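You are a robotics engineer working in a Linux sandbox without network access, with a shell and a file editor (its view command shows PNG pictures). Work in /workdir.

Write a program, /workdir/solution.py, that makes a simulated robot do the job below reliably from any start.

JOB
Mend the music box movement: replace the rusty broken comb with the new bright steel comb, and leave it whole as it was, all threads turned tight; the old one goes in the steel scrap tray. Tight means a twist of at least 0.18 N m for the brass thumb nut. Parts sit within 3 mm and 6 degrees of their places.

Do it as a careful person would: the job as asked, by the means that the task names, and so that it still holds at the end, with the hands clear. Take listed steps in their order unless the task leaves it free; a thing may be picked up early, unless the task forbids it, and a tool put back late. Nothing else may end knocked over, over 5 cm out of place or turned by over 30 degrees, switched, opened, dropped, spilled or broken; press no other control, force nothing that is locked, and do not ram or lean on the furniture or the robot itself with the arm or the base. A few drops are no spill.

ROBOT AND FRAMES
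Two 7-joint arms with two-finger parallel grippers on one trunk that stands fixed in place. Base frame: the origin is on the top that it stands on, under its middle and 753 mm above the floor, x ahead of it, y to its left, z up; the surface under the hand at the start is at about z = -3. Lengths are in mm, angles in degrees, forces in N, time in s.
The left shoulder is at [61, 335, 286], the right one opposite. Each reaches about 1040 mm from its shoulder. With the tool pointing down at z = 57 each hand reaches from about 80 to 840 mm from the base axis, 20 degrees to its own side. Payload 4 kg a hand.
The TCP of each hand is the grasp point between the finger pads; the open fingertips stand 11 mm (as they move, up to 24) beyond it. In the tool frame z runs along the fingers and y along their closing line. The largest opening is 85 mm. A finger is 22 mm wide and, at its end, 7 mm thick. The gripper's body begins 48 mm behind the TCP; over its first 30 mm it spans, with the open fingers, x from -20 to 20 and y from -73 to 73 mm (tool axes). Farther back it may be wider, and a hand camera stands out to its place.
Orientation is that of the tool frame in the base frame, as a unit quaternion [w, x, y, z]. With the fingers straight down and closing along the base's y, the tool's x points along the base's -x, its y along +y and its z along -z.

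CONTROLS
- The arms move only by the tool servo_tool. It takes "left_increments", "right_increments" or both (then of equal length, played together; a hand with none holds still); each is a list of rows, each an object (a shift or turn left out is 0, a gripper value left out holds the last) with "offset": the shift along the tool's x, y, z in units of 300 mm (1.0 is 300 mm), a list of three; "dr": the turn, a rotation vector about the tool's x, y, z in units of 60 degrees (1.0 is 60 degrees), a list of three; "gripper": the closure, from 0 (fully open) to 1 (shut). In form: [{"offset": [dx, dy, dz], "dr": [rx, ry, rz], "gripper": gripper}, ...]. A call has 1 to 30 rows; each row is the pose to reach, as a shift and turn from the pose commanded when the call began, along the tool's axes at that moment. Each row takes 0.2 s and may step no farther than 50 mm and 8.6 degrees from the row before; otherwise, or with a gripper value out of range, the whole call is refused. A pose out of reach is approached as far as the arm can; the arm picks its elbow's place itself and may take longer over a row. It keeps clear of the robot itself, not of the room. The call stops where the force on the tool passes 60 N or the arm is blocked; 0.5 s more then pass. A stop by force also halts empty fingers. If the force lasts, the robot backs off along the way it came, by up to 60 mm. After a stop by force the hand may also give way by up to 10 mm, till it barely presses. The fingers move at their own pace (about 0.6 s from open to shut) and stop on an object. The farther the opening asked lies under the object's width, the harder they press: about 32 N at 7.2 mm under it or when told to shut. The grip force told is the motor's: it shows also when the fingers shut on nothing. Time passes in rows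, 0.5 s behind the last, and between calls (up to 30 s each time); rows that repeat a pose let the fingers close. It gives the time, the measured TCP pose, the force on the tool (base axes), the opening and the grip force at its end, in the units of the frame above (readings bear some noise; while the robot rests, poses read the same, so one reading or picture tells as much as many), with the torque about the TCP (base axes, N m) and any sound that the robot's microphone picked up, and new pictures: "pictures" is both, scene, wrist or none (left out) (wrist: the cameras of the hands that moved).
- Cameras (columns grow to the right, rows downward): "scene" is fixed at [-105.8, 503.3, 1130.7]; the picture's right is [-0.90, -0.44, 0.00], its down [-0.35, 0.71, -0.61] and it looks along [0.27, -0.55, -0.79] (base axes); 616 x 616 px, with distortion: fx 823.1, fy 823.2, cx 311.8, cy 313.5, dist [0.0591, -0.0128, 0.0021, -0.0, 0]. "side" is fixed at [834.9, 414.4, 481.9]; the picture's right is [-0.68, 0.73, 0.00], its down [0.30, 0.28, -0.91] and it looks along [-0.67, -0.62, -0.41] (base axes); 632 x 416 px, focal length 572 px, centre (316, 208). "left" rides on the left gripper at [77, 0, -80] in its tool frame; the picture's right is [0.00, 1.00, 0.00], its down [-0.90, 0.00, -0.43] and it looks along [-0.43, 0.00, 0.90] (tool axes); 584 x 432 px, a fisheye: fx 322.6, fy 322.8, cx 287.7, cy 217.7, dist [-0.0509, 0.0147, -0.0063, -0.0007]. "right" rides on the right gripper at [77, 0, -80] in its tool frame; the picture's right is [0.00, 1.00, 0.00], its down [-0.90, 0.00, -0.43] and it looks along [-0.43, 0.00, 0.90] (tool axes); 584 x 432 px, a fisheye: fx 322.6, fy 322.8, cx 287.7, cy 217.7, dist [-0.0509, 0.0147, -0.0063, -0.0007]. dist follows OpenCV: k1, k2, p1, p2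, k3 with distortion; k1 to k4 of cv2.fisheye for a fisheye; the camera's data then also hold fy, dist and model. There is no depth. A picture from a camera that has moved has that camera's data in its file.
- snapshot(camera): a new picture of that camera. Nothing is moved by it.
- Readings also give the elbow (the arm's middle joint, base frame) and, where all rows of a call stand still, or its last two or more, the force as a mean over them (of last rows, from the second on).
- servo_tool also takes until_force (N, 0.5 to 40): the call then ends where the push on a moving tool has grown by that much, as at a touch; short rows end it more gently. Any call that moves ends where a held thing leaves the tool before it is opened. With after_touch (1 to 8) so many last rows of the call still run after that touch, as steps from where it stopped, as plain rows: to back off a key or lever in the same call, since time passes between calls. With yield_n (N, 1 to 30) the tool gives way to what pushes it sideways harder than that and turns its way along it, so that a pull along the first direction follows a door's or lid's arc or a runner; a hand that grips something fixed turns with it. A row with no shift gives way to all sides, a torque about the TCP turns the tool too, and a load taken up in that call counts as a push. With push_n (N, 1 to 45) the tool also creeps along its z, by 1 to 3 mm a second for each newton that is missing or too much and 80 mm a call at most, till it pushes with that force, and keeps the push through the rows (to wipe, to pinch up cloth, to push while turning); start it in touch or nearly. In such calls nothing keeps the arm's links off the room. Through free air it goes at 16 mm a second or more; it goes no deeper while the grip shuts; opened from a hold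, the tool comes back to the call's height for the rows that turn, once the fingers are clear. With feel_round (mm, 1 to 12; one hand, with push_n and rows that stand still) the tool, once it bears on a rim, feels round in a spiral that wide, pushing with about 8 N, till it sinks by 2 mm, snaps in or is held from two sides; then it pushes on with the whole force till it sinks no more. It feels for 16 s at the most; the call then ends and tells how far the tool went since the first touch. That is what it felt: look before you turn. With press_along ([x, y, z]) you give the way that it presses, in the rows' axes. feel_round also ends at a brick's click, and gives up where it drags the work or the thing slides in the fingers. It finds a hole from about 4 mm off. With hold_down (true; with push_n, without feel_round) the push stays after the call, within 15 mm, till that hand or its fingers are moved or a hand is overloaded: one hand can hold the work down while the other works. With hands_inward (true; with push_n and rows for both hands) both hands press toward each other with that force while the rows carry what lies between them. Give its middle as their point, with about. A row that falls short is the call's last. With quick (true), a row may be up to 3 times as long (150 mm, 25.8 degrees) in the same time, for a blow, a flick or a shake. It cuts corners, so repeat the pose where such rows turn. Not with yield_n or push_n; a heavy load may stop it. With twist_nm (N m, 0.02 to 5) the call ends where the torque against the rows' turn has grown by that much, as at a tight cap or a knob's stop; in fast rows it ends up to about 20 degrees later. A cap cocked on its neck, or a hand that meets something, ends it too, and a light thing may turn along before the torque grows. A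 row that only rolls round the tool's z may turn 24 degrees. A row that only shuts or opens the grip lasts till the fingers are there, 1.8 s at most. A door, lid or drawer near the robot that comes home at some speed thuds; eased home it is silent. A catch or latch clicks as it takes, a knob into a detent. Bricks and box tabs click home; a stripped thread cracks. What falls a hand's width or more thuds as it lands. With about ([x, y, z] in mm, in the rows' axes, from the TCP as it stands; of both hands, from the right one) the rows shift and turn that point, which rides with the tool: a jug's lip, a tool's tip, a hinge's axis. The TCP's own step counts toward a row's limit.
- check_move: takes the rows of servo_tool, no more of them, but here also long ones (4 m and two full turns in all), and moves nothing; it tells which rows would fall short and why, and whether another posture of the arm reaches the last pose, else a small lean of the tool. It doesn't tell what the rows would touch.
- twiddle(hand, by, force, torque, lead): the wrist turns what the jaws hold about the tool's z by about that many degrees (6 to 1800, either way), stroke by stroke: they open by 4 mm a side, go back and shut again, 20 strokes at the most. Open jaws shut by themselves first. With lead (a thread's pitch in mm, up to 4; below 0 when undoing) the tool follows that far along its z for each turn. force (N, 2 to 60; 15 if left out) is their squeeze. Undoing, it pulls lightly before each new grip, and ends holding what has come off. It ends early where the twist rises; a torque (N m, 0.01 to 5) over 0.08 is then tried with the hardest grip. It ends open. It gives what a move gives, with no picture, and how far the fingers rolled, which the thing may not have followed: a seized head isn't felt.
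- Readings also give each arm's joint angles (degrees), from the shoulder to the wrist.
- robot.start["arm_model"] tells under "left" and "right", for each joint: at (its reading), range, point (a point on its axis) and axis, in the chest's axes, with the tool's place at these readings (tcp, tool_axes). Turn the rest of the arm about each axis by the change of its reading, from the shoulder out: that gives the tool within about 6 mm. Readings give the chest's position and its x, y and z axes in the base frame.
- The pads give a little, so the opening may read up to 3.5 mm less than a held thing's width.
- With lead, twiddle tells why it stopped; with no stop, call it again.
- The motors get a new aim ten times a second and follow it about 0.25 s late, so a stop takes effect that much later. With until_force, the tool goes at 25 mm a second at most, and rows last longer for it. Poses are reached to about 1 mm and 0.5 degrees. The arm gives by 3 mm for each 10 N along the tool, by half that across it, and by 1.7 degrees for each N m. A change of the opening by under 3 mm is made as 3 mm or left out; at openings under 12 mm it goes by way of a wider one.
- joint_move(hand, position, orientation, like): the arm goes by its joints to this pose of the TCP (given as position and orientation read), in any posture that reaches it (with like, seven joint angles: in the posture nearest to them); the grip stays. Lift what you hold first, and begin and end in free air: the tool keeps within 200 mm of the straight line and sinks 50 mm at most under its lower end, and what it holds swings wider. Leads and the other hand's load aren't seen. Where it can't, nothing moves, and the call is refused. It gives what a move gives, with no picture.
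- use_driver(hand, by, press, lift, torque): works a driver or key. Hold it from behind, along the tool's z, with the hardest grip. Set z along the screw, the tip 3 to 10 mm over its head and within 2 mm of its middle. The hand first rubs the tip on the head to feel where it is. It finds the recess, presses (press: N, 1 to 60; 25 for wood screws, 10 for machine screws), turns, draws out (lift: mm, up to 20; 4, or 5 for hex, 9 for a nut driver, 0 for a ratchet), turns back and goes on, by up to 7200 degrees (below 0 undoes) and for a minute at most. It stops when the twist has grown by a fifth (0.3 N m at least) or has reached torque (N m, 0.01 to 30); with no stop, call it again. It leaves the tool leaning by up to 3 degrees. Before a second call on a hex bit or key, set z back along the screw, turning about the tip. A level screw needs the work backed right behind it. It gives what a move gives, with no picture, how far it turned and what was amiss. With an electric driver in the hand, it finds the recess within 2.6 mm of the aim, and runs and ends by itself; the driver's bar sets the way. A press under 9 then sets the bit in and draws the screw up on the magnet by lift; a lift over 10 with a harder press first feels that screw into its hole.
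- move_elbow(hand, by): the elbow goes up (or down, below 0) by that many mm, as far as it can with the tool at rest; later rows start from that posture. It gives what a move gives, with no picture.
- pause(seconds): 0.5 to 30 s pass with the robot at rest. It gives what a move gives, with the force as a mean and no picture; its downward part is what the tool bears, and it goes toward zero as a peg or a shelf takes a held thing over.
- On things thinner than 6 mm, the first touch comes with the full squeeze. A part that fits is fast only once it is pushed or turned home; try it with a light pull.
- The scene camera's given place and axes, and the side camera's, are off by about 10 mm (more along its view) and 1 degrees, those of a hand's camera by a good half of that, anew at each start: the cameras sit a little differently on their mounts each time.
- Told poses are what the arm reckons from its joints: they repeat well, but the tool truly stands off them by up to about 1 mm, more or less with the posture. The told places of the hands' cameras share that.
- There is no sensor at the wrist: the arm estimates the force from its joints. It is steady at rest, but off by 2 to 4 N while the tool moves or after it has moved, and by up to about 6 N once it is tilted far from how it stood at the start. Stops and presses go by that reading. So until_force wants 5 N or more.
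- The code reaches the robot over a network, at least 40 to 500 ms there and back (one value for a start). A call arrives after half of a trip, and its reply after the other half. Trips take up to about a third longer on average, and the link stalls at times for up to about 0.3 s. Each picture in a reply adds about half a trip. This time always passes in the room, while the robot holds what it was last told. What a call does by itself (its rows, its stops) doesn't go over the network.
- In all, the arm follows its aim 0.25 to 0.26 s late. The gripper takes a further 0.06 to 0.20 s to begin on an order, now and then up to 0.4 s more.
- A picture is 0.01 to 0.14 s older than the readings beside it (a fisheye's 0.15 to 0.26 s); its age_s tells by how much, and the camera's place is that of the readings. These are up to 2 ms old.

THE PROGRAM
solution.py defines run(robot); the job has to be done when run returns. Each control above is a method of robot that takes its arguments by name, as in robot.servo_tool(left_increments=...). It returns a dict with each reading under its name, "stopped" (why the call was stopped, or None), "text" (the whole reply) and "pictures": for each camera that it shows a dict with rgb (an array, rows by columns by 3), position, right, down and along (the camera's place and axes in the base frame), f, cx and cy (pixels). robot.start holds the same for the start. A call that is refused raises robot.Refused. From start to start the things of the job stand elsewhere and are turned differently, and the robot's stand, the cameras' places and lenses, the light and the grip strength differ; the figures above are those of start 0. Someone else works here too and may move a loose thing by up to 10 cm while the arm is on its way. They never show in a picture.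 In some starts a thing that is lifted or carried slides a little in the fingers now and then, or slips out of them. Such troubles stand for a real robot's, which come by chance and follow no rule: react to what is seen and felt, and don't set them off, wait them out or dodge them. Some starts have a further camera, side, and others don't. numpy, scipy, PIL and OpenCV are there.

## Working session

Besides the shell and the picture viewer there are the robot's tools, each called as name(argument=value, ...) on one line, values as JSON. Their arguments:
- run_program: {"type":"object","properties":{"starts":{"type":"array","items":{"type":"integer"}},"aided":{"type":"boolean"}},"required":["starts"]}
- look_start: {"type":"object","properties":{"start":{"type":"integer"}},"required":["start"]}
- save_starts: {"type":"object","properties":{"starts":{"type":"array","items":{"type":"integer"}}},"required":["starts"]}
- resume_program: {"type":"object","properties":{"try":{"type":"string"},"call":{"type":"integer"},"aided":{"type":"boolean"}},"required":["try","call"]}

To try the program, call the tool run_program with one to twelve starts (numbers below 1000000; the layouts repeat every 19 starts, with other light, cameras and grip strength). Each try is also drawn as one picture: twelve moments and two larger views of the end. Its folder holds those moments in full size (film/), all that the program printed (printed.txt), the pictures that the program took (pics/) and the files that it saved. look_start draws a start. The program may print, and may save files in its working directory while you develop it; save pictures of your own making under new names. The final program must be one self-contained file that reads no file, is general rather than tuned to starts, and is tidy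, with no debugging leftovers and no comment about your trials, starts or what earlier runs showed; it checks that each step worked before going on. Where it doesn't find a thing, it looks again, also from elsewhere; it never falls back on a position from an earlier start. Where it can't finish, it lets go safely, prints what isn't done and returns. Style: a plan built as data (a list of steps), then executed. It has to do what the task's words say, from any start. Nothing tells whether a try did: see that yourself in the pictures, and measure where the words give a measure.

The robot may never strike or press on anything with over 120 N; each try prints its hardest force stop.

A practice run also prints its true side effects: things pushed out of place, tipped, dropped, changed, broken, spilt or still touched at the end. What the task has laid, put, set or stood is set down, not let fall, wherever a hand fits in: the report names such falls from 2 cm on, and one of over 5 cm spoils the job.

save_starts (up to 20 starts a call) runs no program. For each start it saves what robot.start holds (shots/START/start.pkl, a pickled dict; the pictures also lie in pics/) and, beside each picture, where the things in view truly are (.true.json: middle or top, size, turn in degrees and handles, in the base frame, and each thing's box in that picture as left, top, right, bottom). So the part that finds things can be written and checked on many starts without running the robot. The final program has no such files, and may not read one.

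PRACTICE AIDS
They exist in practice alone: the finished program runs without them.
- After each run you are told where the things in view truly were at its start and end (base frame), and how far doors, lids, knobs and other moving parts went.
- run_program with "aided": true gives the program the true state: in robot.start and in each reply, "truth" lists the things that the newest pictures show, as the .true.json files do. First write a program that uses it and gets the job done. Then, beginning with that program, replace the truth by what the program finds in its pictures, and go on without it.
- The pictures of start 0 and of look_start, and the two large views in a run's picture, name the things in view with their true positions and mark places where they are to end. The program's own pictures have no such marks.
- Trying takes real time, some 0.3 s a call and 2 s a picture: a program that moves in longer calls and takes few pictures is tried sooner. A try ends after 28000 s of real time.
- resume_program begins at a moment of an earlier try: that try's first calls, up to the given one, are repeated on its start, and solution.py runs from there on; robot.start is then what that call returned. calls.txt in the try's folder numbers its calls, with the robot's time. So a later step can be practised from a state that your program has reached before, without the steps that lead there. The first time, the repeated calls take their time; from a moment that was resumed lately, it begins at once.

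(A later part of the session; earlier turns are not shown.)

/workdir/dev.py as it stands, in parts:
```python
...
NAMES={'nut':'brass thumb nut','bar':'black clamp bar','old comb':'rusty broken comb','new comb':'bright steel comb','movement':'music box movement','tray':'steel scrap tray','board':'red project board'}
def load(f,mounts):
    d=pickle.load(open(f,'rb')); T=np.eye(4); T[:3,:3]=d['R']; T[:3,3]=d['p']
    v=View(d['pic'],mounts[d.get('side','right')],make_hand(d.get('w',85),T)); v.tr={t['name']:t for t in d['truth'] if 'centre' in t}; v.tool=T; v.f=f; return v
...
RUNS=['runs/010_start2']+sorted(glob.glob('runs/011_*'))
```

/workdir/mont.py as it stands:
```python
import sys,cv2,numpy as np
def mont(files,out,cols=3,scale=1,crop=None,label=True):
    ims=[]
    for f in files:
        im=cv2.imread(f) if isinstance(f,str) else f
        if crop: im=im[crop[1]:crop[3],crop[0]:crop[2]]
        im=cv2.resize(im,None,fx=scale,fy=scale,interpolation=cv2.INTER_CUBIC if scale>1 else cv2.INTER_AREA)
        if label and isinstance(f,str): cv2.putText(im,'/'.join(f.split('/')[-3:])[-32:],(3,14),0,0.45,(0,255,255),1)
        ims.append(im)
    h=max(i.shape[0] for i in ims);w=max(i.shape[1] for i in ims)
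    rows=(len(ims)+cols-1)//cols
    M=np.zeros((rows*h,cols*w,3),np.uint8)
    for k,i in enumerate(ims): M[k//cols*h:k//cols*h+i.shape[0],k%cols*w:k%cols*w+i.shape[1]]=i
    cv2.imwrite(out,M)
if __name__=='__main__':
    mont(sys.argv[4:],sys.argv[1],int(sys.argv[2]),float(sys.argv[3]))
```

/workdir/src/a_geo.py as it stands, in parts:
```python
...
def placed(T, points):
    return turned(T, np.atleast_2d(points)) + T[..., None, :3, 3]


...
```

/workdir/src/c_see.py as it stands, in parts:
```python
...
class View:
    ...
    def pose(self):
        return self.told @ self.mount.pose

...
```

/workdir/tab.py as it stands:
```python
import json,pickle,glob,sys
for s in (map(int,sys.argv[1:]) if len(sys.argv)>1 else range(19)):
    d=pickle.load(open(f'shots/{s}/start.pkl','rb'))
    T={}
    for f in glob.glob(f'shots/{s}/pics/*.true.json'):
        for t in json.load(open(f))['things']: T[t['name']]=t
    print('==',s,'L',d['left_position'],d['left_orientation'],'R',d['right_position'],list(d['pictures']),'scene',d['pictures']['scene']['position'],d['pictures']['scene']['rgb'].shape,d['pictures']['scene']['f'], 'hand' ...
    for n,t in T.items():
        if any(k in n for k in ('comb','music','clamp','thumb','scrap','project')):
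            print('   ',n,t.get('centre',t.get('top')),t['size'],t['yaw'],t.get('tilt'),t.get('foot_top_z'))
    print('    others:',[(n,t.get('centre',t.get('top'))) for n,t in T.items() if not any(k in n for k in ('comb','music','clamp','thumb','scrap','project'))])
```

```bash
cd /workdir && d=runs/011_start1; python mont.py v/a.png 3 0.8 $d/sr.png $d/k0.png $d/k1.png $d/k2.png $d/nut_h.png $d/bar_p.png $d/new_h3.png $d/bar_h3.png $d/nut_h3.png; python tab.py | grep -E "==|bright|movement \[" | cut -c1-110 | head -60
```

```text
== 0 L [446.2, 112.5, 264.9] [0.001, 0.0, 1.0, 0.0] R [498.5, -368.0, 304.9] ['scene', 'right', 'left', 'side'
    music box movement [262.0, -36.0, 42.0] [170.0, 130.0, 74.0] -100.0 0 [5.0, 79.0]
    bright steel comb [273.0, 111.0, 10.0] [52.0, 49.0, 11.0] 93.0 0 [5.0, 16.0]
== 1 L [367.8, 80.8, 354.3] [0.001, 0.001, 1.0, 0.0] R [462.3, -286.5, 282.6] ['scene', 'right', 'left', 'side
    music box movement [261.0, -45.0, 42.0] [170.0, 130.0, 74.0] -97.0 0 [5.0, 79.0]
    bright steel comb [191.0, 127.0, 10.0] [52.0, 49.0, 11.0] 104.0 0 [5.0, 16.0]
== 2 L [435.3, 148.3, 288.3] [0.0, 0.001, 1.0, 0.0] R [488.1, -239.4, 267.5] ['scene', 'right', 'left', 'side'
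    music box movement [284.0, -36.0, 40.0] [170.0, 130.0, 74.0] -93.0 0 [3.0, 77.0]
    bright steel comb [255.0, 127.0, 9.0] [52.0, 49.0, 11.0] -154.0 0 [3.0, 14.0]
== 3 L [437.7, 140.2, 309.6] [0.0, 0.0, 1.0, 0.0] R [484.3, -246.5, 330.2] ['scene', 'right', 'left', 'side'] 
    music box movement [273.0, -13.0, 39.0] [170.0, 130.0, 74.0] -95.0 0 [2.0, 76.0]
    bright steel comb [194.0, 235.0, 8.0] [52.0, 49.0, 11.0] -15.0 16 [-6.0, 21.0]
== 4 L [443.1, 123.0, 314.9] [0.0, 0.0, 1.0, 0.0] R [470.2, -273.0, 320.6] ['scene', 'right', 'left', 'side'] 
    music box movement [267.0, -51.0, 40.0] [170.0, 130.0, 74.0] -100.0 0 [3.0, 77.0]
    bright steel comb [218.0, 176.0, 8.0] [52.0, 49.0, 11.0] -34.0 0 [3.0, 14.0]
== 5 L [421.9, 182.8, 327.6] [-0.001, 0.0, 1.0, 0.0] R [476.3, -262.7, 338.5] ['scene', 'right', 'left', 'side
    music box movement [299.0, -1.0, 36.0] [170.0, 130.0, 74.0] -91.0 0 [-1.0, 73.0]
    bright steel comb [203.0, 188.0, 5.0] [52.0, 49.0, 11.0] -19.0 16 [-9.0, 19.0]
== 6 L [404.7, 218.6, 323.6] [0.0, 0.0, 1.0, 0.0] R [425.9, -173.7, 313.0] ['scene', 'right', 'left', 'side'] 
    music box movement [240.0, 6.0, 40.0] [170.0, 130.0, 74.0] -85.0 0 [3.0, 77.0]
    bright steel comb [164.0, 227.0, 8.0] [52.0, 49.0, 11.0] 146.0 0 [3.0, 14.0]
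== 7 L [438.7, 137.0, 271.7] [0.0, 0.0, 1.0, 0.0] R [428.9, -166.3, 284.4] ['scene', 'right', 'left', 'side'] 
    music box movement [218.0, -5.0, 38.0] [170.0, 130.0, 74.0] -105.0 0 [1.0, 75.0]
    bright steel comb [151.0, 171.0, 4.0] [52.0, 49.0, 11.0] -170.0 13 [-7.0, 15.0]
== 8 L [423.2, 180.1, 328.9] [0.0, 0.0, 1.0, 0.0] R [500.9, -210.7, 261.3] ['scene', 'right', 'left', 'side'] 
    music box movement [289.0, 10.0, 38.0] [170.0, 130.0, 74.0] -85.0 0 [1.0, 75.0]
    bright steel comb [156.0, 179.0, 1.0] [52.0, 49.0, 11.0] 66.0 19 [-15.0, 17.0]
== 9 L [428.2, 170.3, 281.9] [0.001, -0.001, 1.0, 0.0] R [422.7, -180.6, 345.7] ['scene', 'right', 'left', 'si
    music box movement [299.0, 17.0, 38.0] [170.0, 130.0, 74.0] -86.0 0 [1.0, 75.0]
    bright steel comb [281.0, 180.0, 6.0] [52.0, 49.0, 11.0] 165.0 0 [1.0, 12.0]
== 10 L [479.8, 255.6, 283.1] [0.0, 0.0, 1.0, 0.0] R [439.7, -133.7, 291.9] ['scene', 'right', 'left', 'side']
    music box movement [293.0, 25.0, 42.0] [170.0, 130.0, 74.0] -87.0 0 [5.0, 79.0]
    bright steel comb [192.0, 244.0, 11.0] [52.0, 49.0, 11.0] 106.0 0 [5.0, 16.0]
== 11 L [434.2, 151.2, 332.2] [0.0, 0.0, 1.0, 0.001] R [545.5, -308.1, 269.2] ['scene', 'right', 'left', 'side
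    music box movement [232.0, -17.0, 36.0] [170.0, 130.0, 74.0] -103.0 0 [-1.0, 73.0]
    bright steel comb [271.0, 154.0, 5.0] [52.0, 49.0, 11.0] -121.0 0 [-1.0, 10.0]
== 12 L [426.1, 172.2, 317.2] [0.0, 0.002, 1.0, -0.001] R [436.4, -144.9, 268.9] ['scene', 'right', 'left', 's
    music box movement [258.0, 15.0, 41.0] [170.0, 130.0, 74.0] -75.0 0 [4.0, 78.0]
    bright steel comb [148.0, 209.0, 10.0] [52.0, 49.0, 11.0] -18.0 0 [4.0, 15.0]
== 13 L [438.5, 140.8, 282.4] [0.001, 0.0, 1.0, 0.0] R [496.5, -221.6, 284.4] ['scene', 'right', 'left', 'side
    music box movement [260.0, -16.0, 43.0] [170.0, 130.0, 74.0] -91.0 0 [6.0, 80.0]
    bright steel comb [162.0, 196.0, 11.0] [52.0, 49.0, 11.0] -139.0 13 [-2.0, 24.0]
== 14 L [397.2, 231.6, 300.7] [0.0, 0.0, 1.0, 0.0] R [438.3, -137.5, 267.8] ['scene', 'right', 'left', 'side']
    music box movement [291.0, 25.0, 38.0] [170.0, 130.0, 74.0] -90.0 0 [1.0, 75.0]
    bright steel comb [194.0, 222.0, 7.0] [52.0, 49.0, 11.0] 113.0 0 [1.0, 12.0]
== 15 L [438.3, 136.5, 304.8] [-0.001, 0.0, 1.0, 0.0] R [481.4, -252.1, 267.7] ['scene', 'right', 'left', 'sid
    music box movement [250.0, -21.0, 45.0] [170.0, 130.0, 74.0] -94.0 0 [8.0, 82.0]
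    bright steel comb [161.0, 218.0, 10.0] [52.0, 49.0, 11.0] -72.0 11 [0.0, 20.0]
== 16 L [439.6, 135.4, 309.9] [0.0, 0.0, 1.0, 0.0] R [469.5, -273.5, 329.8] ['scene', 'right', 'left', 'side']
    music box movement [249.0, -21.0, 44.0] [170.0, 130.0, 74.0] -102.0 0 [7.0, 81.0]
    bright steel comb [257.0, 182.0, 13.0] [52.0, 49.0, 11.0] -108.0 0 [7.0, 18.0]
== 17 L [363.8, 96.2, 351.5] [0.0, -0.001, 1.0, 0.0] R [476.2, -377.6, 337.9] ['scene', 'right', 'left', 'side
    music box movement [275.0, -58.0, 37.0] [170.0, 130.0, 74.0] -100.0 0 [0.0, 74.0]
    bright steel comb [206.0, 106.0, 7.0] [52.0, 49.0, 11.0] -87.0 19 [-8.0, 22.0]
== 18 L [432.1, 157.6, 353.8] [0.0, -0.001, 1.0, -0.001] R [436.2, -145.8, 309.7] ['scene', 'right', 'left', '
    music box movement [214.0, -5.0, 39.0] [170.0, 130.0, 74.0] -103.0 0 [2.0, 76.0]
    bright steel comb [154.0, 180.0, 8.0] [52.0, 49.0, 11.0] -42.0 15 [-7.0, 22.0]
```

View /workdir/v/a.png

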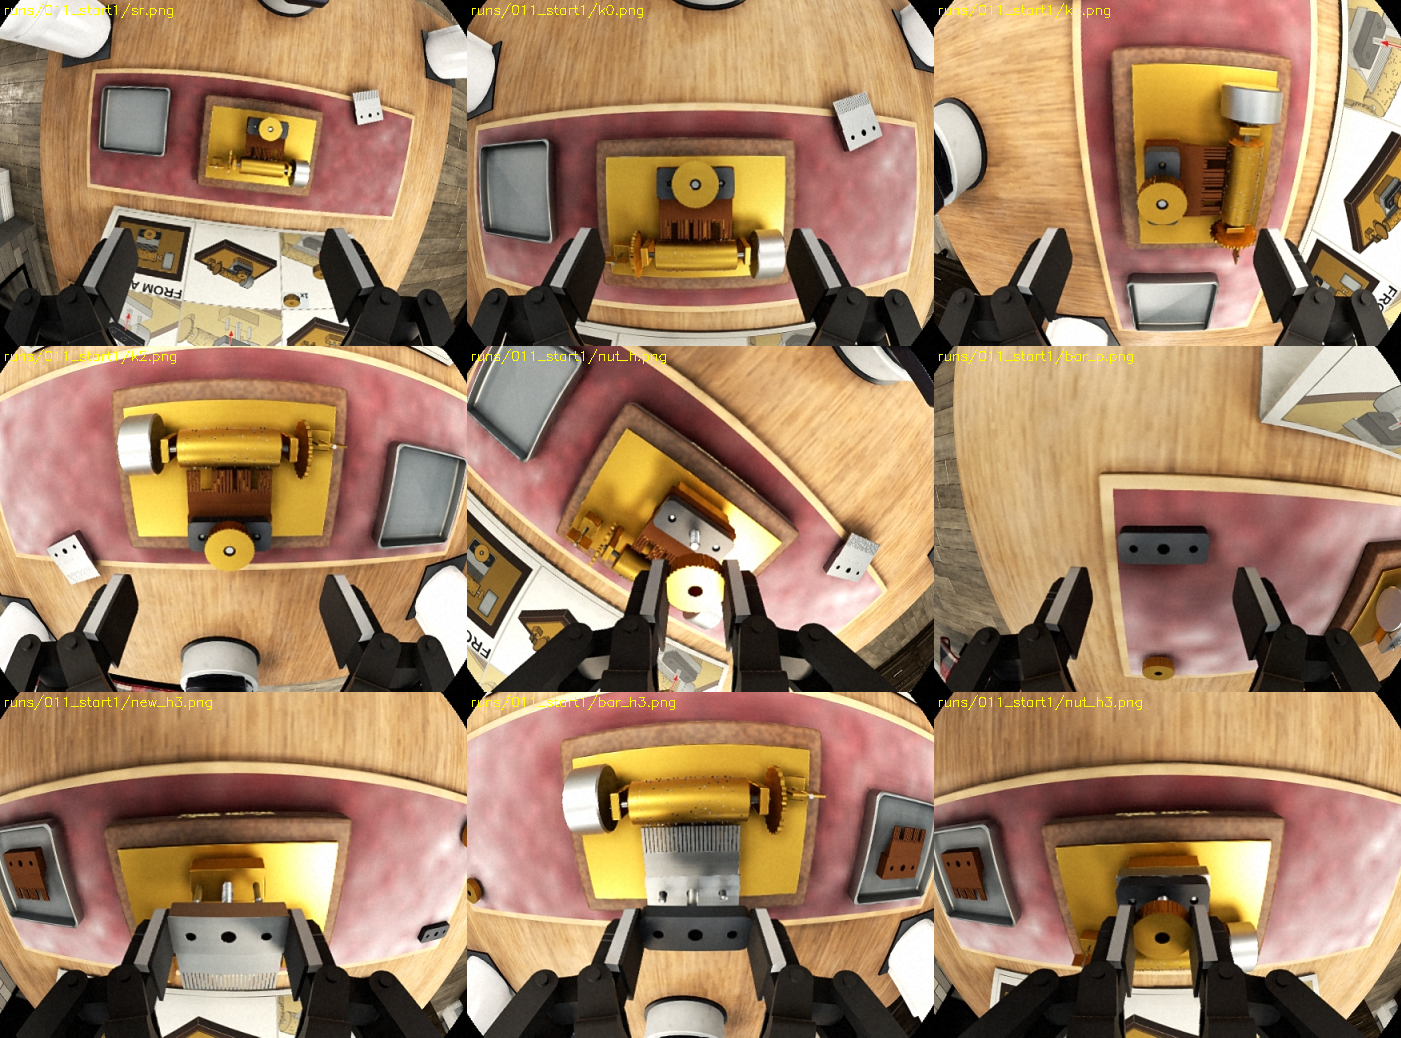

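```bash
cd /workdir && grep -l twiddle runs/*/solution.py | head; grep -l check_move runs/*/solution.py | head -3; for s in 1 9; do echo == $s; grep -v 'stops so far' runs/011_start$s/log.txt | tail -26 | sed -E 's/e \[[^]]*\]//; s/J \[[^]]*\]//; s/bright.*brass/brass/; s/rusty.*//' | cut -c1-170; done; cat runs/011_start1/printed.txt | head -20 | cut -c1-300
```

```text
runs/003_start0/solution.py
runs/004_start0/solution.py
runs/007_start0/solution.py
== 1
        music[257, -44, 42]/-96/0 brass[227, -41, 72]/74/0 
 459.5 r roll     [228.9 -41.6  91. ] -11.6 [ 0.2 -0.   0. ]  F [-0.7 -1.9 -1.1] Tz 0.15 w 26.4 31.4  
        music[257, -44, 42]/-96/0 brass[227, -41, 72]/66/0 
 460.9 r roll     [228.8 -41.8  91. ] -19.7 [ 0.2 -0.   0. ]  F [ 0.4 -3.4  0.6] Tz 0.08 w 26.4 31.8  
        music[257, -44, 42]/-96/0 brass[227, -41, 72]/58/0 
 462.3 r roll     [228.7 -42.   90.9] -27.5 [ 0.2 -0.1  0. ]  F [ 0.6 -2.4 -1.6] Tz 0.07 w 26.4 31.7  
        music[257, -44, 42]/-96/0 brass[227, -41, 72]/50/0 
 463.8 r roll     [228.5 -42.   90.9] -34.9 [ 0.1 -0.1  0. ]  F [ 1.1 -3.3  0.3] Tz 0.18 w 26.4 32.5  
        music[257, -44, 42]/-97/0 brass[227, -41, 72]/42/0 
 465.2 r roll     [228.5 -42.   90.9] -42.9 [-0.2 -0.2  0. ]  F [-0.7 -5.4 -0.6] Tz 0.33 w 26.4 31.9  
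        music[257, -44, 42]/-97/0 brass[227, -41, 72]/35/0 
 466.7 r roll     [228.4 -41.6  90.5] -51.1 [ 0.3  0.  -0. ]  F [-0.5 -2.8 -1.9] Tz 0.44 w 26.8 32.0  
        music[257, -44, 42]/-97/0 brass[228, -40, 72]/34/0 
 468.1 r roll     [228.3 -41.8  89.9] -59.0 [ 0.1  0.1 -0. ]  F [-1.3 -1.4  0.5] Tz 0.28 w 26.8 31.2  
        music[257, -44, 42]/-97/0 brass[228, -40, 72]/34/0 
 469.6 r roll     [228.2 -41.6  89.5] -67.6 [ 0.2  0.  -0. ]  F [-0.2 -1.9 -0.2] Tz 0.13 w 26.4 32.0  
        music[258, -43, 42]/-97/0 brass[228, -40, 72]/34/0 
 471.8 r roll     [228.  -41.5  89.7] -75.8 [ 0.1  0.2 -0. ]  F [ 0.7  1.4 -5. ] Tz 0.1 w 25.2 32.1  
        music[257, -44, 42]/-97/0 brass[228, -40, 72]/34/0 
 473.2 r roll     [228.3 -41.2  90.2] -83.2 [ 0.1  0.1 -0. ]  F [ 1.8  0.3 -7.4] Tz -0.11 w 24.8 31.9  
        music[257, -46, 42]/-102/0 brass[228, -40, 72]/29/0 
 474.9 r roll     [228.6 -41.   90. ] -91.5 [ 0.1  0.1 -0. ]  F [ 0.2 -0.5 -8.3] Tz 0.02 w 24.8 32.3  
        music[257, -49, 42]/-109/0 brass[229, -39, 72]/21/0 
 477.0 r grip     [228.4 -41.2  90.8] -91.8 [ 0.5 -0.2  0. ]  F [ 1.8 -0.2 -1.1] Tz -0.08 w 40.0 0.1  
 478.1 r move     [227.8 -41.8 131.8] -91.8 [ 0.5 -0.2  0. ]  F [ 0.4 -2.  -1.6] Tz -0.16 w 40.0 0.0  
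       end music[257, -50, 42]/-110/0 brass[228, -39, 72]/21/0 
== 9
        music[297, 18, 38]/-86/0 brass[267, 16, 68]/110/0 
 404.4 r roll     [267.6  15.4  87.6] -8.9 [-0.  -0.2  0. ]  F [ 2.  -1.9 -0.9] Tz 0.1 w 25.2 43.3  
        music[297, 18, 38]/-86/0 brass[267, 16, 68]/102/0 
 405.7 r roll     [267.5  15.4  87.6] -16.8 [-0.  -0.2  0. ]  F [ 2.  -3.9  1.3] Tz 0.12 w 25.2 43.6  
        music[297, 18, 38]/-86/0 brass[267, 16, 68]/94/0 
 406.9 r roll     [267.5  15.3  87.6] -24.8 [-0.  -0.2  0. ]  F [ 2.2 -2.8  1.6] Tz 0.17 w 25.2 44.1  
        music[297, 18, 38]/-86/0 brass[267, 16, 68]/86/0 
 408.2 r roll     [267.4  15.2  87.5] -33.0 [-0.  -0.1  0. ]  F [ 2.8 -3.4 -1.3] Tz 0.08 w 25.2 43.7  
        music[297, 18, 38]/-86/0 brass[267, 16, 68]/78/0 
 409.5 r roll     [267.3  15.1  87.5] -40.6 [-0.1 -0.2  0. ]  F [ 0.4 -4.9 -1.3] Tz 0.2 w 25.2 43.5  
        music[297, 18, 38]/-86/0 brass[267, 16, 68]/71/0 
 410.8 r roll     [266.9  15.3  87.5] -48.5 [-0.2 -0.2  0. ]  F [ 0.  -5.4  1.7] Tz 0.27 w 25.2 43.1  
        music[296, 18, 38]/-86/0 brass[266, 16, 68]/63/0 
 412.1 r roll     [266.8  15.8  87.5] -56.2 [0. 0. 0.]  F [ 2.1 -3.4 -0.1] Tz 0.47 w 24.8 43.8  
        music[296, 18, 38]/-86/0 brass[266, 16, 68]/56/0 
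 413.3 r roll     [267.   15.9  87.3] -64.2 [-0.1  0.1  0. ]  F [-1.9 -1.5  0.5] Tz 0.53 w 24.8 43.7  
        music[297, 19, 38]/-87/0 brass[267, 17, 68]/49/0 
 414.6 r roll     [267.3  16.4  87.3] -72.2 [-0.1  0.1  0. ]  F [1.5 0.9 0. ] Tz 0.49 w 25.2 43.8  
        music[297, 18, 38]/-89/0 brass[267, 17, 68]/41/0 
 415.9 r roll     [267.5  16.2  87.2] -80.0 [ 0.1  0.1 -0. ]  F [1.3 1.3 0.4] Tz 0.46 w 25.2 43.3  
        music[297, 16, 38]/-92/0 brass[267, 17, 68]/34/0 
 417.2 r roll     [268.   16.1  87.2] -88.1 [ 0.2  0.  -0. ]  F [ 0.6  0.3 -2.2] Tz 0.39 w 25.2 43.9  
        music[298, 13, 38]/-98/0 brass[268, 17, 68]/27/0 
 418.2 r grip     [267.9  15.9  87.2] -88.9 [ 0.2  0.  -0. ]  F [-2.1 -0.2 -1. ] Tz 0.08 w 39.9 0.1  
 419.1 r move     [266.7  16.  128. ] -88.9 [ 0.2 -0.1  0. ]  F [ 0.2 -0.1  0.7] Tz 0.12 w 39.9 0.0  
       end music[297, 13, 38]/-98/0 brass[268, 17, 68]/27/0 
```

```bash
cd /workdir && for r in 003 004 007; do echo == $r; grep -n twiddle runs/${r}_start0/solution.py | cut -c1-220; cat runs/${r}_start0/printed.txt runs/${r}_start0/log.txt 2>/dev/null | grep -i -A1 twid | cut -c1-330 | head -14; done; for s in 0 11 14 16; do echo == $s; grep -v 'stops so far' runs/011_start$s/log.txt | tail -21 | sed -E 's/^ *[0-9.]+ r (roll|grip) +\[[^]]*\] ([-0-9.]+) .* F (\[[^]]*\]) Tz (\S+) w (\S+).*/\1 \2 \3 Tz \4 w \5/; s/.*music\[[^]]*\]\/([-0-9]+).*brass\[[^]]*\]\/([-0-9]+).*/ m \1 n \2/' | paste - - | cut -c1-90; done
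```

```text
== 003
71:        L.last=robot.twiddle(hand='left',by=-360,force=30,lead=-0.8); L.show('tw'); print(extra(L.last)); print([k for k in L.last])
== 004
54:        L.last=robot.twiddle(hand='left',by=-360,force=15,lead=-1.0); L.show('tw'); print(extra(L.last))
== 007
== 0
 m -101 n -76	 m -102 n 14
 m -102 n 14	 m -102 n 103
 m -102 n 103	 m -102 n -167
 m -102 n -167	 m -102 n -77
 m -102 n -85	 m -102 n -93
 m -102 n -101	 m -102 n -109
 m -102 n -117	 m -102 n -118
 m -102 n -119	 m -102 n -119
 m -102 n -119	 m -103 n -121
 m -106 n -128	 m -112 n -136
 m -112 n -136	
== 11
roll -1.1 [ 2.6 -1.8  1. ] Tz 0.32 w 26.4	 m -103 n 32
roll -9.1 [ 0.9 -0.7  2.5] Tz 0.28 w 26.4	 m -103 n 25
roll -17.4 [ 1.5 -0.1  1.3] Tz 0.27 w 26.8	 m -103 n 25
roll -25.5 [-0.5 -1.3  1.3] Tz 0.13 w 26.8	 m -103 n 24
roll -33.8 [ 1.8 -1.2 -0.3] Tz 0.09 w 26.0	 m -103 n 24
roll -41.5 [-1.2 -2.  -0.2] Tz 0.23 w 25.2	 m -103 n 24
roll -49.2 [ 0.3  1.4 -0.7] Tz 0.3 w 25.2	 m -107 n 20
roll -57.2 [ 0.3  2.6 -0.7] Tz 0.33 w 25.2	 m -108 n 13
roll -65.5 [1.5 0.8 0.1] Tz 0.16 w 25.6	 m -113 n 6
grip -66.0 [ 0.8 -0.1  0.2] Tz 0.16 w 40.0	 436.1 r move     [203.2 -10.8 124.5] -66.0 [ 0
 m -113 n 6	
== 14
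roll -4.9 [ 1.5 -0.8  1.9] Tz 0.04 w 26.7	 m -89 n 86
roll -13.0 [ 2.2 -2.3  1.6] Tz 0.06 w 26.7	 m -89 n 77
roll -20.6 [0.5 0.2 0.1] Tz -0.14 w 26.7	 m -89 n 70
roll -28.8 [-0.3  1.8  2.6] Tz 0.17 w 26.7	 m -90 n 62
roll -36.4 [ 0.9 -1.5  0.5] Tz 0.25 w 26.7	 m -90 n 55
roll -44.9 [-0.3  2.1  0.6] Tz 0.08 w 26.4	 m -90 n 54
roll -53.1 [-1.2  4.9  0.3] Tz -0.21 w 25.5	 m -90 n 54
roll -60.5 [-1.4  4.8 -2.6] Tz 0.0 w 24.9	 m -92 n 51
roll -68.7 [-1.3  4.1 -0.2] Tz 0.06 w 24.9	 m -99 n 44
grip -69.0 [-0.3  4.3  1.6] Tz -0.2 w 39.6	 427.3 r move     [255.1  26.4 126.8] -69.1 [ 0
 m -99 n 43	
== 16
roll -8.9 [0.  0.8 0.7] Tz -0.37 w 26.4	 m -102 n 70
roll -16.9 [-1.1 -0.1  0.3] Tz -0.15 w 26.4	 m -102 n 62
roll -24.8 [ 0.6 -0.5  0.1] Tz 0.0 w 26.4	 m -102 n 54
roll -33.0 [-0.3  0.5 -0.7] Tz 0.11 w 26.4	 m -102 n 45
roll -40.6 [-0.1 -0.4  0.8] Tz 0.16 w 26.4	 m -102 n 38
roll -48.4 [-1.3 -0.6  2. ] Tz 0.05 w 26.4	 m -102 n 30
roll -56.3 [0.  0.6 1.6] Tz 0.02 w 26.4	 m -102 n 23
roll -64.7 [ 0.4  1.2 -4.3] Tz 0.05 w 26.8	 m -102 n 23
roll -72.9 [-1.1  0.4 -1.4] Tz -0.12 w 26.8	 m -110 n 15
grip -72.9 [-0.5  0.6  0.8] Tz -0.07 w 40.4	 420.6 r move     [215.9 -17.3 133.6] -72.9 [0
 m -110 n 15	
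```

```bash
cd /workdir && sed -n '/^def run/,$p' runs/007_start0/solution.py | cut -c1-200; ls runs/007_start0; head -c 7000 runs/007_start0/printed.txt | cut -c1-170 | head -70
```

```text
def run(robot):
    L=Arm(robot,'left')
    P=np.array([233,-29.8,96])
    r=robot.check_move(left_increments=[{'offset':[0,0,0]}]); print(r)
    L.go(P,down(169))
    L.grip(22); ts(L.last)
    L.go(L.cp,roll=-50,astep=12,hold=1,tag='turn'); ts(L.last)
    L.go(L.cp+[0,0,15],step=3,until_force=6,tag='pull'); ts(L.last)
    L.go(P+[0,0,-5],step=2,until_force=6,tag='down'); ts(L.last)
    z=L.cp[2]-0.5
    for k in range(12):
        done=0
        while done<270:
            a=270 if k<7 else 30
            z-=a/360; done+=a
            L.go([P[0],P[1],z],roll=a,astep=15,hold=1,tag='on'); ts(L.last)
            if abs(myaw(L)+100)>1.5: break
        if abs(myaw(L)+100)>1.5: break
        L.grip(36)
        L.go(roll=-270,astep=23,tag='back')
        L.grip(22)
    a=tq(L); L.grip(36); b=tq(L); print('held',a-b)
    L.grip(22)
    for k in range(6):
        L.go(roll=-6,astep=2,hold=1,tag='undo'); ts(L.last)
        a=tq(L,4); L.grip(36); b=tq(L,4); print('held',a-b); L.grip(22)
    for k in range(8):
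        L.go(roll=6,astep=2,hold=1,tag='tight'); ts(L.last)
        a=tq(L,4); L.grip(36); b=tq(L,4); print('held',a-b); L.grip(22)
    L.grip(40)
    ts(L.snap('up2'))
calls.txt
film
film.png
pics
printed.txt
solution.py
up2.pkl
up2.png
{'stopped': None, 'text': 'every row is in reach', 'every row is in reach': '', 'truth': [{'name': 'music box movement', 'centre': [263.0, -35.0, 42.0], 'size': [170.0, 1
go e[0.2 0.2 0. ] t 284.5 [233.2, -29.6, 96.0] [ -0.    0.1 169.3] F [-0.1, -0.2, 0.5] T [0.06, 0.12, -0.06] w 40.8 0.0 J [ 66  29   3 113  -2  38 -51] None
grip 22 t 285.5 [233.1, -30.1, 96.6] [ -0.    0.1 168.7] F [-0.3, -0.7, 0.6] T [0.05, 0.13, 0.12] w 26.8 18.3 J [ 66  29   3 113  -2  38 -51] None
       music[262, -35, 42]/-100/0 bright[272, 111, 10]/94/0 black[233, -30, 60]/-100/0 brass[233, -30, 78]/-102/0 rusty[247, -32, 50]/-100/0
turn e[ 0.2 -0.5  0.6] t 287.4 [233.2, -30.3, 96.6] [   0.1   -0.  -140.8] F [0.2, 0.0, -0.1] T [-0.11, 0.24, -0.07] w 26.8 18.2 J [ 76  30  17 113 -13  39 -90] None
       music[262, -35, 42]/-100/0 bright[272, 111, 10]/94/0 black[233, -30, 60]/-100/0 brass[233, -30, 78]/-52/0 rusty[247, -32, 50]/-100/0
pull e[0.6 0.  0.4] t 289.0 [233.6, -29.8, 111.4] [  -0.2    0.1 -141. ] F [0.4, 0.0, -1.2] T [-0.27, 0.13, 0.08] w 26.8 19.1 J [ 77  28  17 112 -12  42 -91] None
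       music[262, -35, 42]/-100/0 bright[272, 111, 10]/94/0 black[233, -30, 60]/-100/0 brass[233, -30, 93]/-52/0 rusty[247, -32, 50]/-100/0
down e[0. 0. 0.] t 291.4 [232.7, -30.1, 96.3] [  -0.2    0.1 -141. ] F [-0.4, -0.5, 0.9] T [-0.09, 0.09, 0.04] w 26.8 18.5 J [ 76  30  17 113 -13  39 -91] stopped in row 
       music[262, -35, 42]/-100/0 bright[272, 111, 10]/94/0 black[233, -30, 60]/-100/0 brass[233, -30, 78]/-52/0 rusty[246, -32, 50]/-100/0
on e[ 0.  -0.1  0.4] t 296.0 [233.0, -29.9, 95.4] [ -0.1   0.2 -50.9] F [-1.4, -3.9, 0.4] T [0.25, 0.25, 0.04] w 26.8 18.2 J [ 26  45 -59 111  48  54 121] None
       music[262, -35, 42]/-100/0 bright[272, 111, 10]/94/0 black[233, -30, 60]/-100/0 brass[233, -30, 78]/38/0 rusty[246, -32, 50]/-100/0
grip 36 t 297.0 [233.4, -29.7, 95.1] [ -0.1   0.2 -50.9] F [0.8, -3.1, 0.9] T [0.24, 0.22, -0.06] w 36.0 0.0 J [ 26  45 -59 111  49  54 121] None
back e[0.6 0.  0.4] t 301.2 [233.6, -29.8, 95.4] [   0.2   -0.1 -140.8] F [0.7, -1.1, 0.4] T [0.09, -0.08, 0.11] w 36.0 0.0 J [107  46  68 114 -52  58 -53] None
grip 22 t 302.4 [233.2, -29.4, 95.2] [   0.1   -0.  -141.1] F [0.4, -0.9, 0.6] T [0.09, -0.02, 0.09] w 26.8 18.4 J [107  45  68 114 -51  58 -53] None
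on e[-0.2  0.4  0.1] t 307.0 [232.8, -29.4, 94.4] [ -0.1   0.2 -51.3] F [-0.2, -1.3, -0.8] T [-0.09, 0.05, -0.01] w 26.8 18.4 J [ 37  36 -39 112  32  44 136] None
       music[262, -35, 42]/-100/0 bright[272, 111, 10]/94/0 black[233, -30, 60]/-100/0 brass[233, -30, 77]/128/0 rusty[246, -32, 50]/-100/0
grip 36 t 308.0 [232.9, -29.4, 94.4] [ -0.1   0.2 -50.7] F [0.9, -0.7, -0.7] T [-0.09, 0.13, 0.0] w 36.0 0.1 J [ 37  36 -39 112  32  44 136] None
back e[-0.1  0.2  0.1] t 312.3 [232.9, -29.6, 94.4] [   0.2   -0.2 -140.8] F [-0.5, -3.5, 0.4] T [0.25, -0.14, 0.03] w 36.0 0.1 J [107  44  66 115 -51  56 -53] None
grip 22 t 313.3 [233.0, -29.8, 94.5] [   0.    -0.3 -141. ] F [-0.4, -3.5, 0.1] T [0.26, 0.09, 0.05] w 26.8 18.3 J [106  44  66 114 -50  56 -54] None
on e[ 0.   0.1 -0.1] t 317.9 [233.0, -29.7, 93.4] [  0.    0.  -50.9] F [-0.5, -0.9, 0.2] T [0.1, -0.09, -0.05] w 26.8 18.4 J [ 37  36 -39 112  33  44 136] None
       music[262, -35, 42]/-100/0 bright[273, 111, 10]/94/0 black[233, -30, 60]/-100/0 brass[233, -30, 76]/-141/0 rusty[247, -32, 50]/-100/0
grip 36 t 318.9 [233.0, -29.7, 93.4] [  0.    0.  -50.9] F [-0.1, -1.1, 0.1] T [0.1, -0.08, -0.07] w 36.0 0.1 J [ 37  36 -39 112  33  44 136] None
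back e[ 0.3 -0.4  0.5] t 323.3 [233.3, -30.2, 94.1] [   0.    -0.3 -140.8] F [-0.2, -1.1, -0.1] T [-0.1, -0.02, 0.12] w 36.0 0.1 J [106  44  66 114 -50  56 -54] None
grip 22 t 324.5 [233.1, -29.8, 93.8] [  -0.1   -0.2 -140.8] F [-0.2, -1.2, -0.1] T [0.08, -0.03, 0.1] w 26.8 18.7 J [106  44  66 114 -50  56 -54] None
on e[-0.1  0.   0. ] t 329.1 [232.9, -29.8, 92.8] [  0.   -0.1 -51. ] F [0.4, -1.2, 0.1] T [-0.03, 0.01, 0.05] w 26.8 18.5 J [ 36  37 -41 112  35  44 134] None
       music[262, -35, 42]/-100/0 bright[273, 111, 10]/94/0 black[233, -30, 60]/-100/0 brass[233, -30, 75]/-51/0 rusty[247, -32, 50]/-100/0
grip 36 t 330.1 [232.9, -29.8, 92.8] [  0.   -0.1 -51. ] F [0.7, -1.5, -0.1] T [-0.05, -0.01, 0.04] w 36.0 0.1 J [ 36  37 -41 112  34  44 134] None
back e[0.  1.2 0. ] t 335.2 [233.0, -28.6, 92.8] [   0.1   -0.  -141.1] F [1.6, -1.9, 0.8] T [0.02, 0.02, 0.12] w 36.0 0.1 J [108  47  70 115 -53  59 -50] None
grip 22 t 336.9 [233.3, -29.1, 93.1] [   0.1   -0.  -141.1] F [1.0, -2.1, 0.9] T [0.02, 0.12, 0.04] w 26.8 18.3 J [108  47  70 115 -53  59 -51] None
on e[-0.3  0.9  0.2] t 341.5 [232.7, -28.9, 92.3] [ -0.
```

```bash
cd /workdir && tail -n +95 runs/007_start0/printed.txt | grep -E "^(held|tight|undo|on |  +music)" | sed -E 's/^(on|tight|undo) .* T (\[[^]]*\]) w (\S+).*/\1 \2 w \3/; s/.*music\[[^]]*\]\/([-0-9]+).*brass\[[^]]*\]\/([-0-9]+).*/ m \1 n \2/' | cut -c1-60 | tr '\n' ' ' | sed 's/\(tight\|undo\|on \)/\n\1/g' | head -30; echo; grep -A2 "^tw" runs/004_start0/printed.txt | cut -c1-260 | head -24
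```

```text
held -0.0875 
undo [-0.12, 0.01, -0.05] w 25.2  m -102 n -67 held -0.08750000000000001 
undo [0.12, 0.05, -0.11] w 25.2  m -102 n -61 held -0.10750000000000001 
undo [0.2, -0.17, 0.09] w 25.2  m -102 n -55 held -0.035 
tight [0.08, -0.1, 0.17] w 24.8  m -102 n -59 held 0.0675 
tight [0.02, -0.09, 0.19] w 24.8  m -102 n -64 held 0.0925 
tight [0.02, 0.03, 0.11] w 25.2  m -102 n -68 held 0.09249999999999999 
tight [0.0, -0.13, 0.18] w 25.6  m -102 n -71 held 0.115 
tight [0.11, -0.17, 0.34] w 26.4  m -102 n -72 held 0.1725 
tight [0.0, 0.02, 0.07] w 26.8  m -102 n -72 held 0.020000000000000004 
tight [0.06, -0.2, 0.32] w 26.8  m -102 n -72 held 0.08 
tight [-0.17, -0.11, -0.08] w 26.8  m -102 n -72 held -0.125  m -102 n -72 
tw t 321.1 [231.5, -30.1, 96.3] [  -1.     1.  -160.7] F [0.8, -1.1, -1.0] T [-0.16, 0.1, 0.07] w 40.0 0.0 J [76.7, 30.0, 16.0, 112.3, -10.6, 40.0, -73.7] it turns too hard, or the strokes slip, at about 0.42 N m
fingers rolled: -162.0 | strokes: 5 | stopped: it turns too hard, or the strokes slip, at about 0.42 N m
   T  music box movement [260.0, -14.0, 42.0] -61.0 0 [5.0, 79.0]
--
tw t 364.2 [231.1, -32.4, 95.9] [  -1.3    0.1 -173.3] F [-0.7, -0.6, -0.9] T [-0.06, -0.14, -0.04] w 38.0 0.1 J [72.0, 29.9, 9.8, 111.6, -6.8, 40.1, -64.8] it turns too hard, or the strokes slip, at about 0.42 N m
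fingers rolled: -133.0 | strokes: 6 | stopped: it turns too hard, or the strokes slip, at about 0.42 N m
   T  music box movement [195.0, -41.0, 42.0] 105.0 0 [5.0, 79.0]
--
tw t 396.1 [239.5, -40.5, 101.6] [  1.    0.6 -43.6] F [0.0, -1.0, -1.1] T [0.14, -0.21, 0.02] w 25.2 31.5 J [99.4, 38.6, 52.5, 110.3, -38.0, 51.5, -163.8] it has come off its thread and is still held
fingers rolled: -311.0 | strokes: 4 | stopped: it has come off its thread and is still held
   T  music box movement [258.0, -55.0, 42.0] -131.0 0 [5.0, 79.0]
```

```bash
cd /workdir && cat > t6.py <<'E'
from dev import *
import json
for d in RUNS:
    o=[]
    for n,k in (('new comb','new'),('bar','bar'),('nut','nut')):
        for f in ('h1','h3'):
            try: D=pickle.load(open(f'{d}/{k}_{f}.pkl','rb'))
            except: continue
            t={t['name']:t for t in D['truth']}[NAMES[n]]
            o.append('%s %s/%s'%(k[:2]+f[1],(D['R'].T@(t['centre']-D['p'])).round().astype(int)[[0,2]],t['tilt']))
    print(d[9:],' '.join(o))
for s in range(19):
    T={}
    for f in glob.glob(f'shots/{s}/pics/*.true.json'):
        for t in json.load(open(f))['things']: T[t['name']]=t
    m=T['music box movement']; M=pose(m['centre'],(0,0,m['yaw']+90))@pose((-30,0,-37))
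    print(s,[(n[:14],placed(inv(M),t.get('centre',t.get('top')))[0].round().astype(int).tolist()) for n,t in T.items() if not any(k in n for k in ('comb','clamp','thumb','project')) and n!='music box movement' and placed(inv(M),t.get('centre',t.get('top')))[0,0]<270])
E
python t6.py
```

```text
start2 ne1 [-13  16]/0 ne3 [-14  16]/0 ba1 [ 0 18]/0 ba3 [ 0 18]/0 nu1 [ 0 18]/0 nu3 [ 0 17]/0
start0 ne1 [-13  17]/0 ne3 [-13  16]/0 ba1 [ 0 18]/0 ba3 [ 0 19]/0 nu1 [ 1 12]/8 nu3 [ 1 11]/8
start1 ne1 [-14  18]/0 ne3 [-13  17]/0 ba1 [ 0 19]/0 ba3 [ 0 19]/0 nu1 [ 0 19]/0 nu3 [ 0 19]/0
start11 ne1 [-13  17]/0 ne3 [-14  16]/0 ba1 [-1 18]/0 ba3 [ 0 18]/0 nu1 [ 2 18]/1 nu3 [ 2 18]/1
start14 ne1 [-13  17]/0 ne3 [-13  18]/4 ba1 [ 1 18]/0 ba3 [ 1 17]/0 nu1 [ 1 18]/0 nu3 [ 1 18]/0
start16 ne1 [-14  16]/0 ne3 [-14  19]/5 ba1 [ 0 18]/0 ba3 [ 0 18]/0 nu1 [ 0 18]/0 nu3 [ 0 19]/0
start4 ne1 [14 17]/0 ne3 [14 19]/3 ba1 [  1 106]/30 ba3 [19 87]/30 nu1 [ 0 21]/0 nu3 [-1 22]/0
start6 ne1 [-13  16]/0 ne3 [-13  18]/5 ba1 [  0 102]/0 ba3 [-8 81]/0 nu1 [ 2 15]/89 nu3 [ 1 14]/89
start9 ne1 [-13  19]/4 ne3 [-13  18]/4 ba1 [ 0 19]/0 ba3 [ 1 18]/0 nu1 [ 0 19]/1 nu3 [ 1 18]/1
0 [('steel scrap tr', [10, -189, 4]), ('music box move', [248, -49, 125])]
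1 [('steel scrap tr', [11, -191, 9]), ('music box move', [254, -15, 124])]
2 [('steel scrap tr', [9, -189, 9]), ('music box move', [247, 15, 125])]
3 [('steel scrap tr', [8, -190, 9]), ('music box move', [245, 56, 125])]
4 [('steel scrap tr', [11, -190, 9]), ('music box move', [244, -80, 124])]
5 [('steel scrap tr', [9, -190, 9]), ('music box move', [255, 18, 125])]
6 [('steel scrap tr', [9, -190, 9]), ('music box move', [249, 0, 124])]
7 [('steel scrap tr', [11, -191, 9]), ('music box move', [251, -7, 125])]
8 [('steel scrap tr', [10, -190, 9]), ('music box move', [251, -29, 124])]
9 [('steel scrap tr', [10, -190, 9]), ('music box move', [249, -35, 125])]
10 [('steel scrap tr', [10, -190, 9]), ('music box move', [246, 0, 125])]
11 [('steel scrap tr', [10, -190, 4]), ('music box move', [254, 11, 125])]
12 [('steel scrap tr', [9, -189, 9]), ('music box move', [249, 25, 125])]
13 [('steel scrap tr', [10, -189, 9]), ('music box move', [249, 1, 124])]
14 [('steel scrap tr', [12, -190, 9]), ('music box move', [249, 32, 125])]
15 [('steel scrap tr', [10, -190, 9]), ('music box move', [250, -71, 124])]
16 [('steel scrap tr', [9, -190, 4]), ('music box move', [248, -7, 125])]
17 [('steel scrap tr', [9, -190, 9]), ('music box move', [249, 11, 125])]
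18 [('steel scrap tr', [10, -189, 4]), ('music box move', [242, 14, 124])]
```

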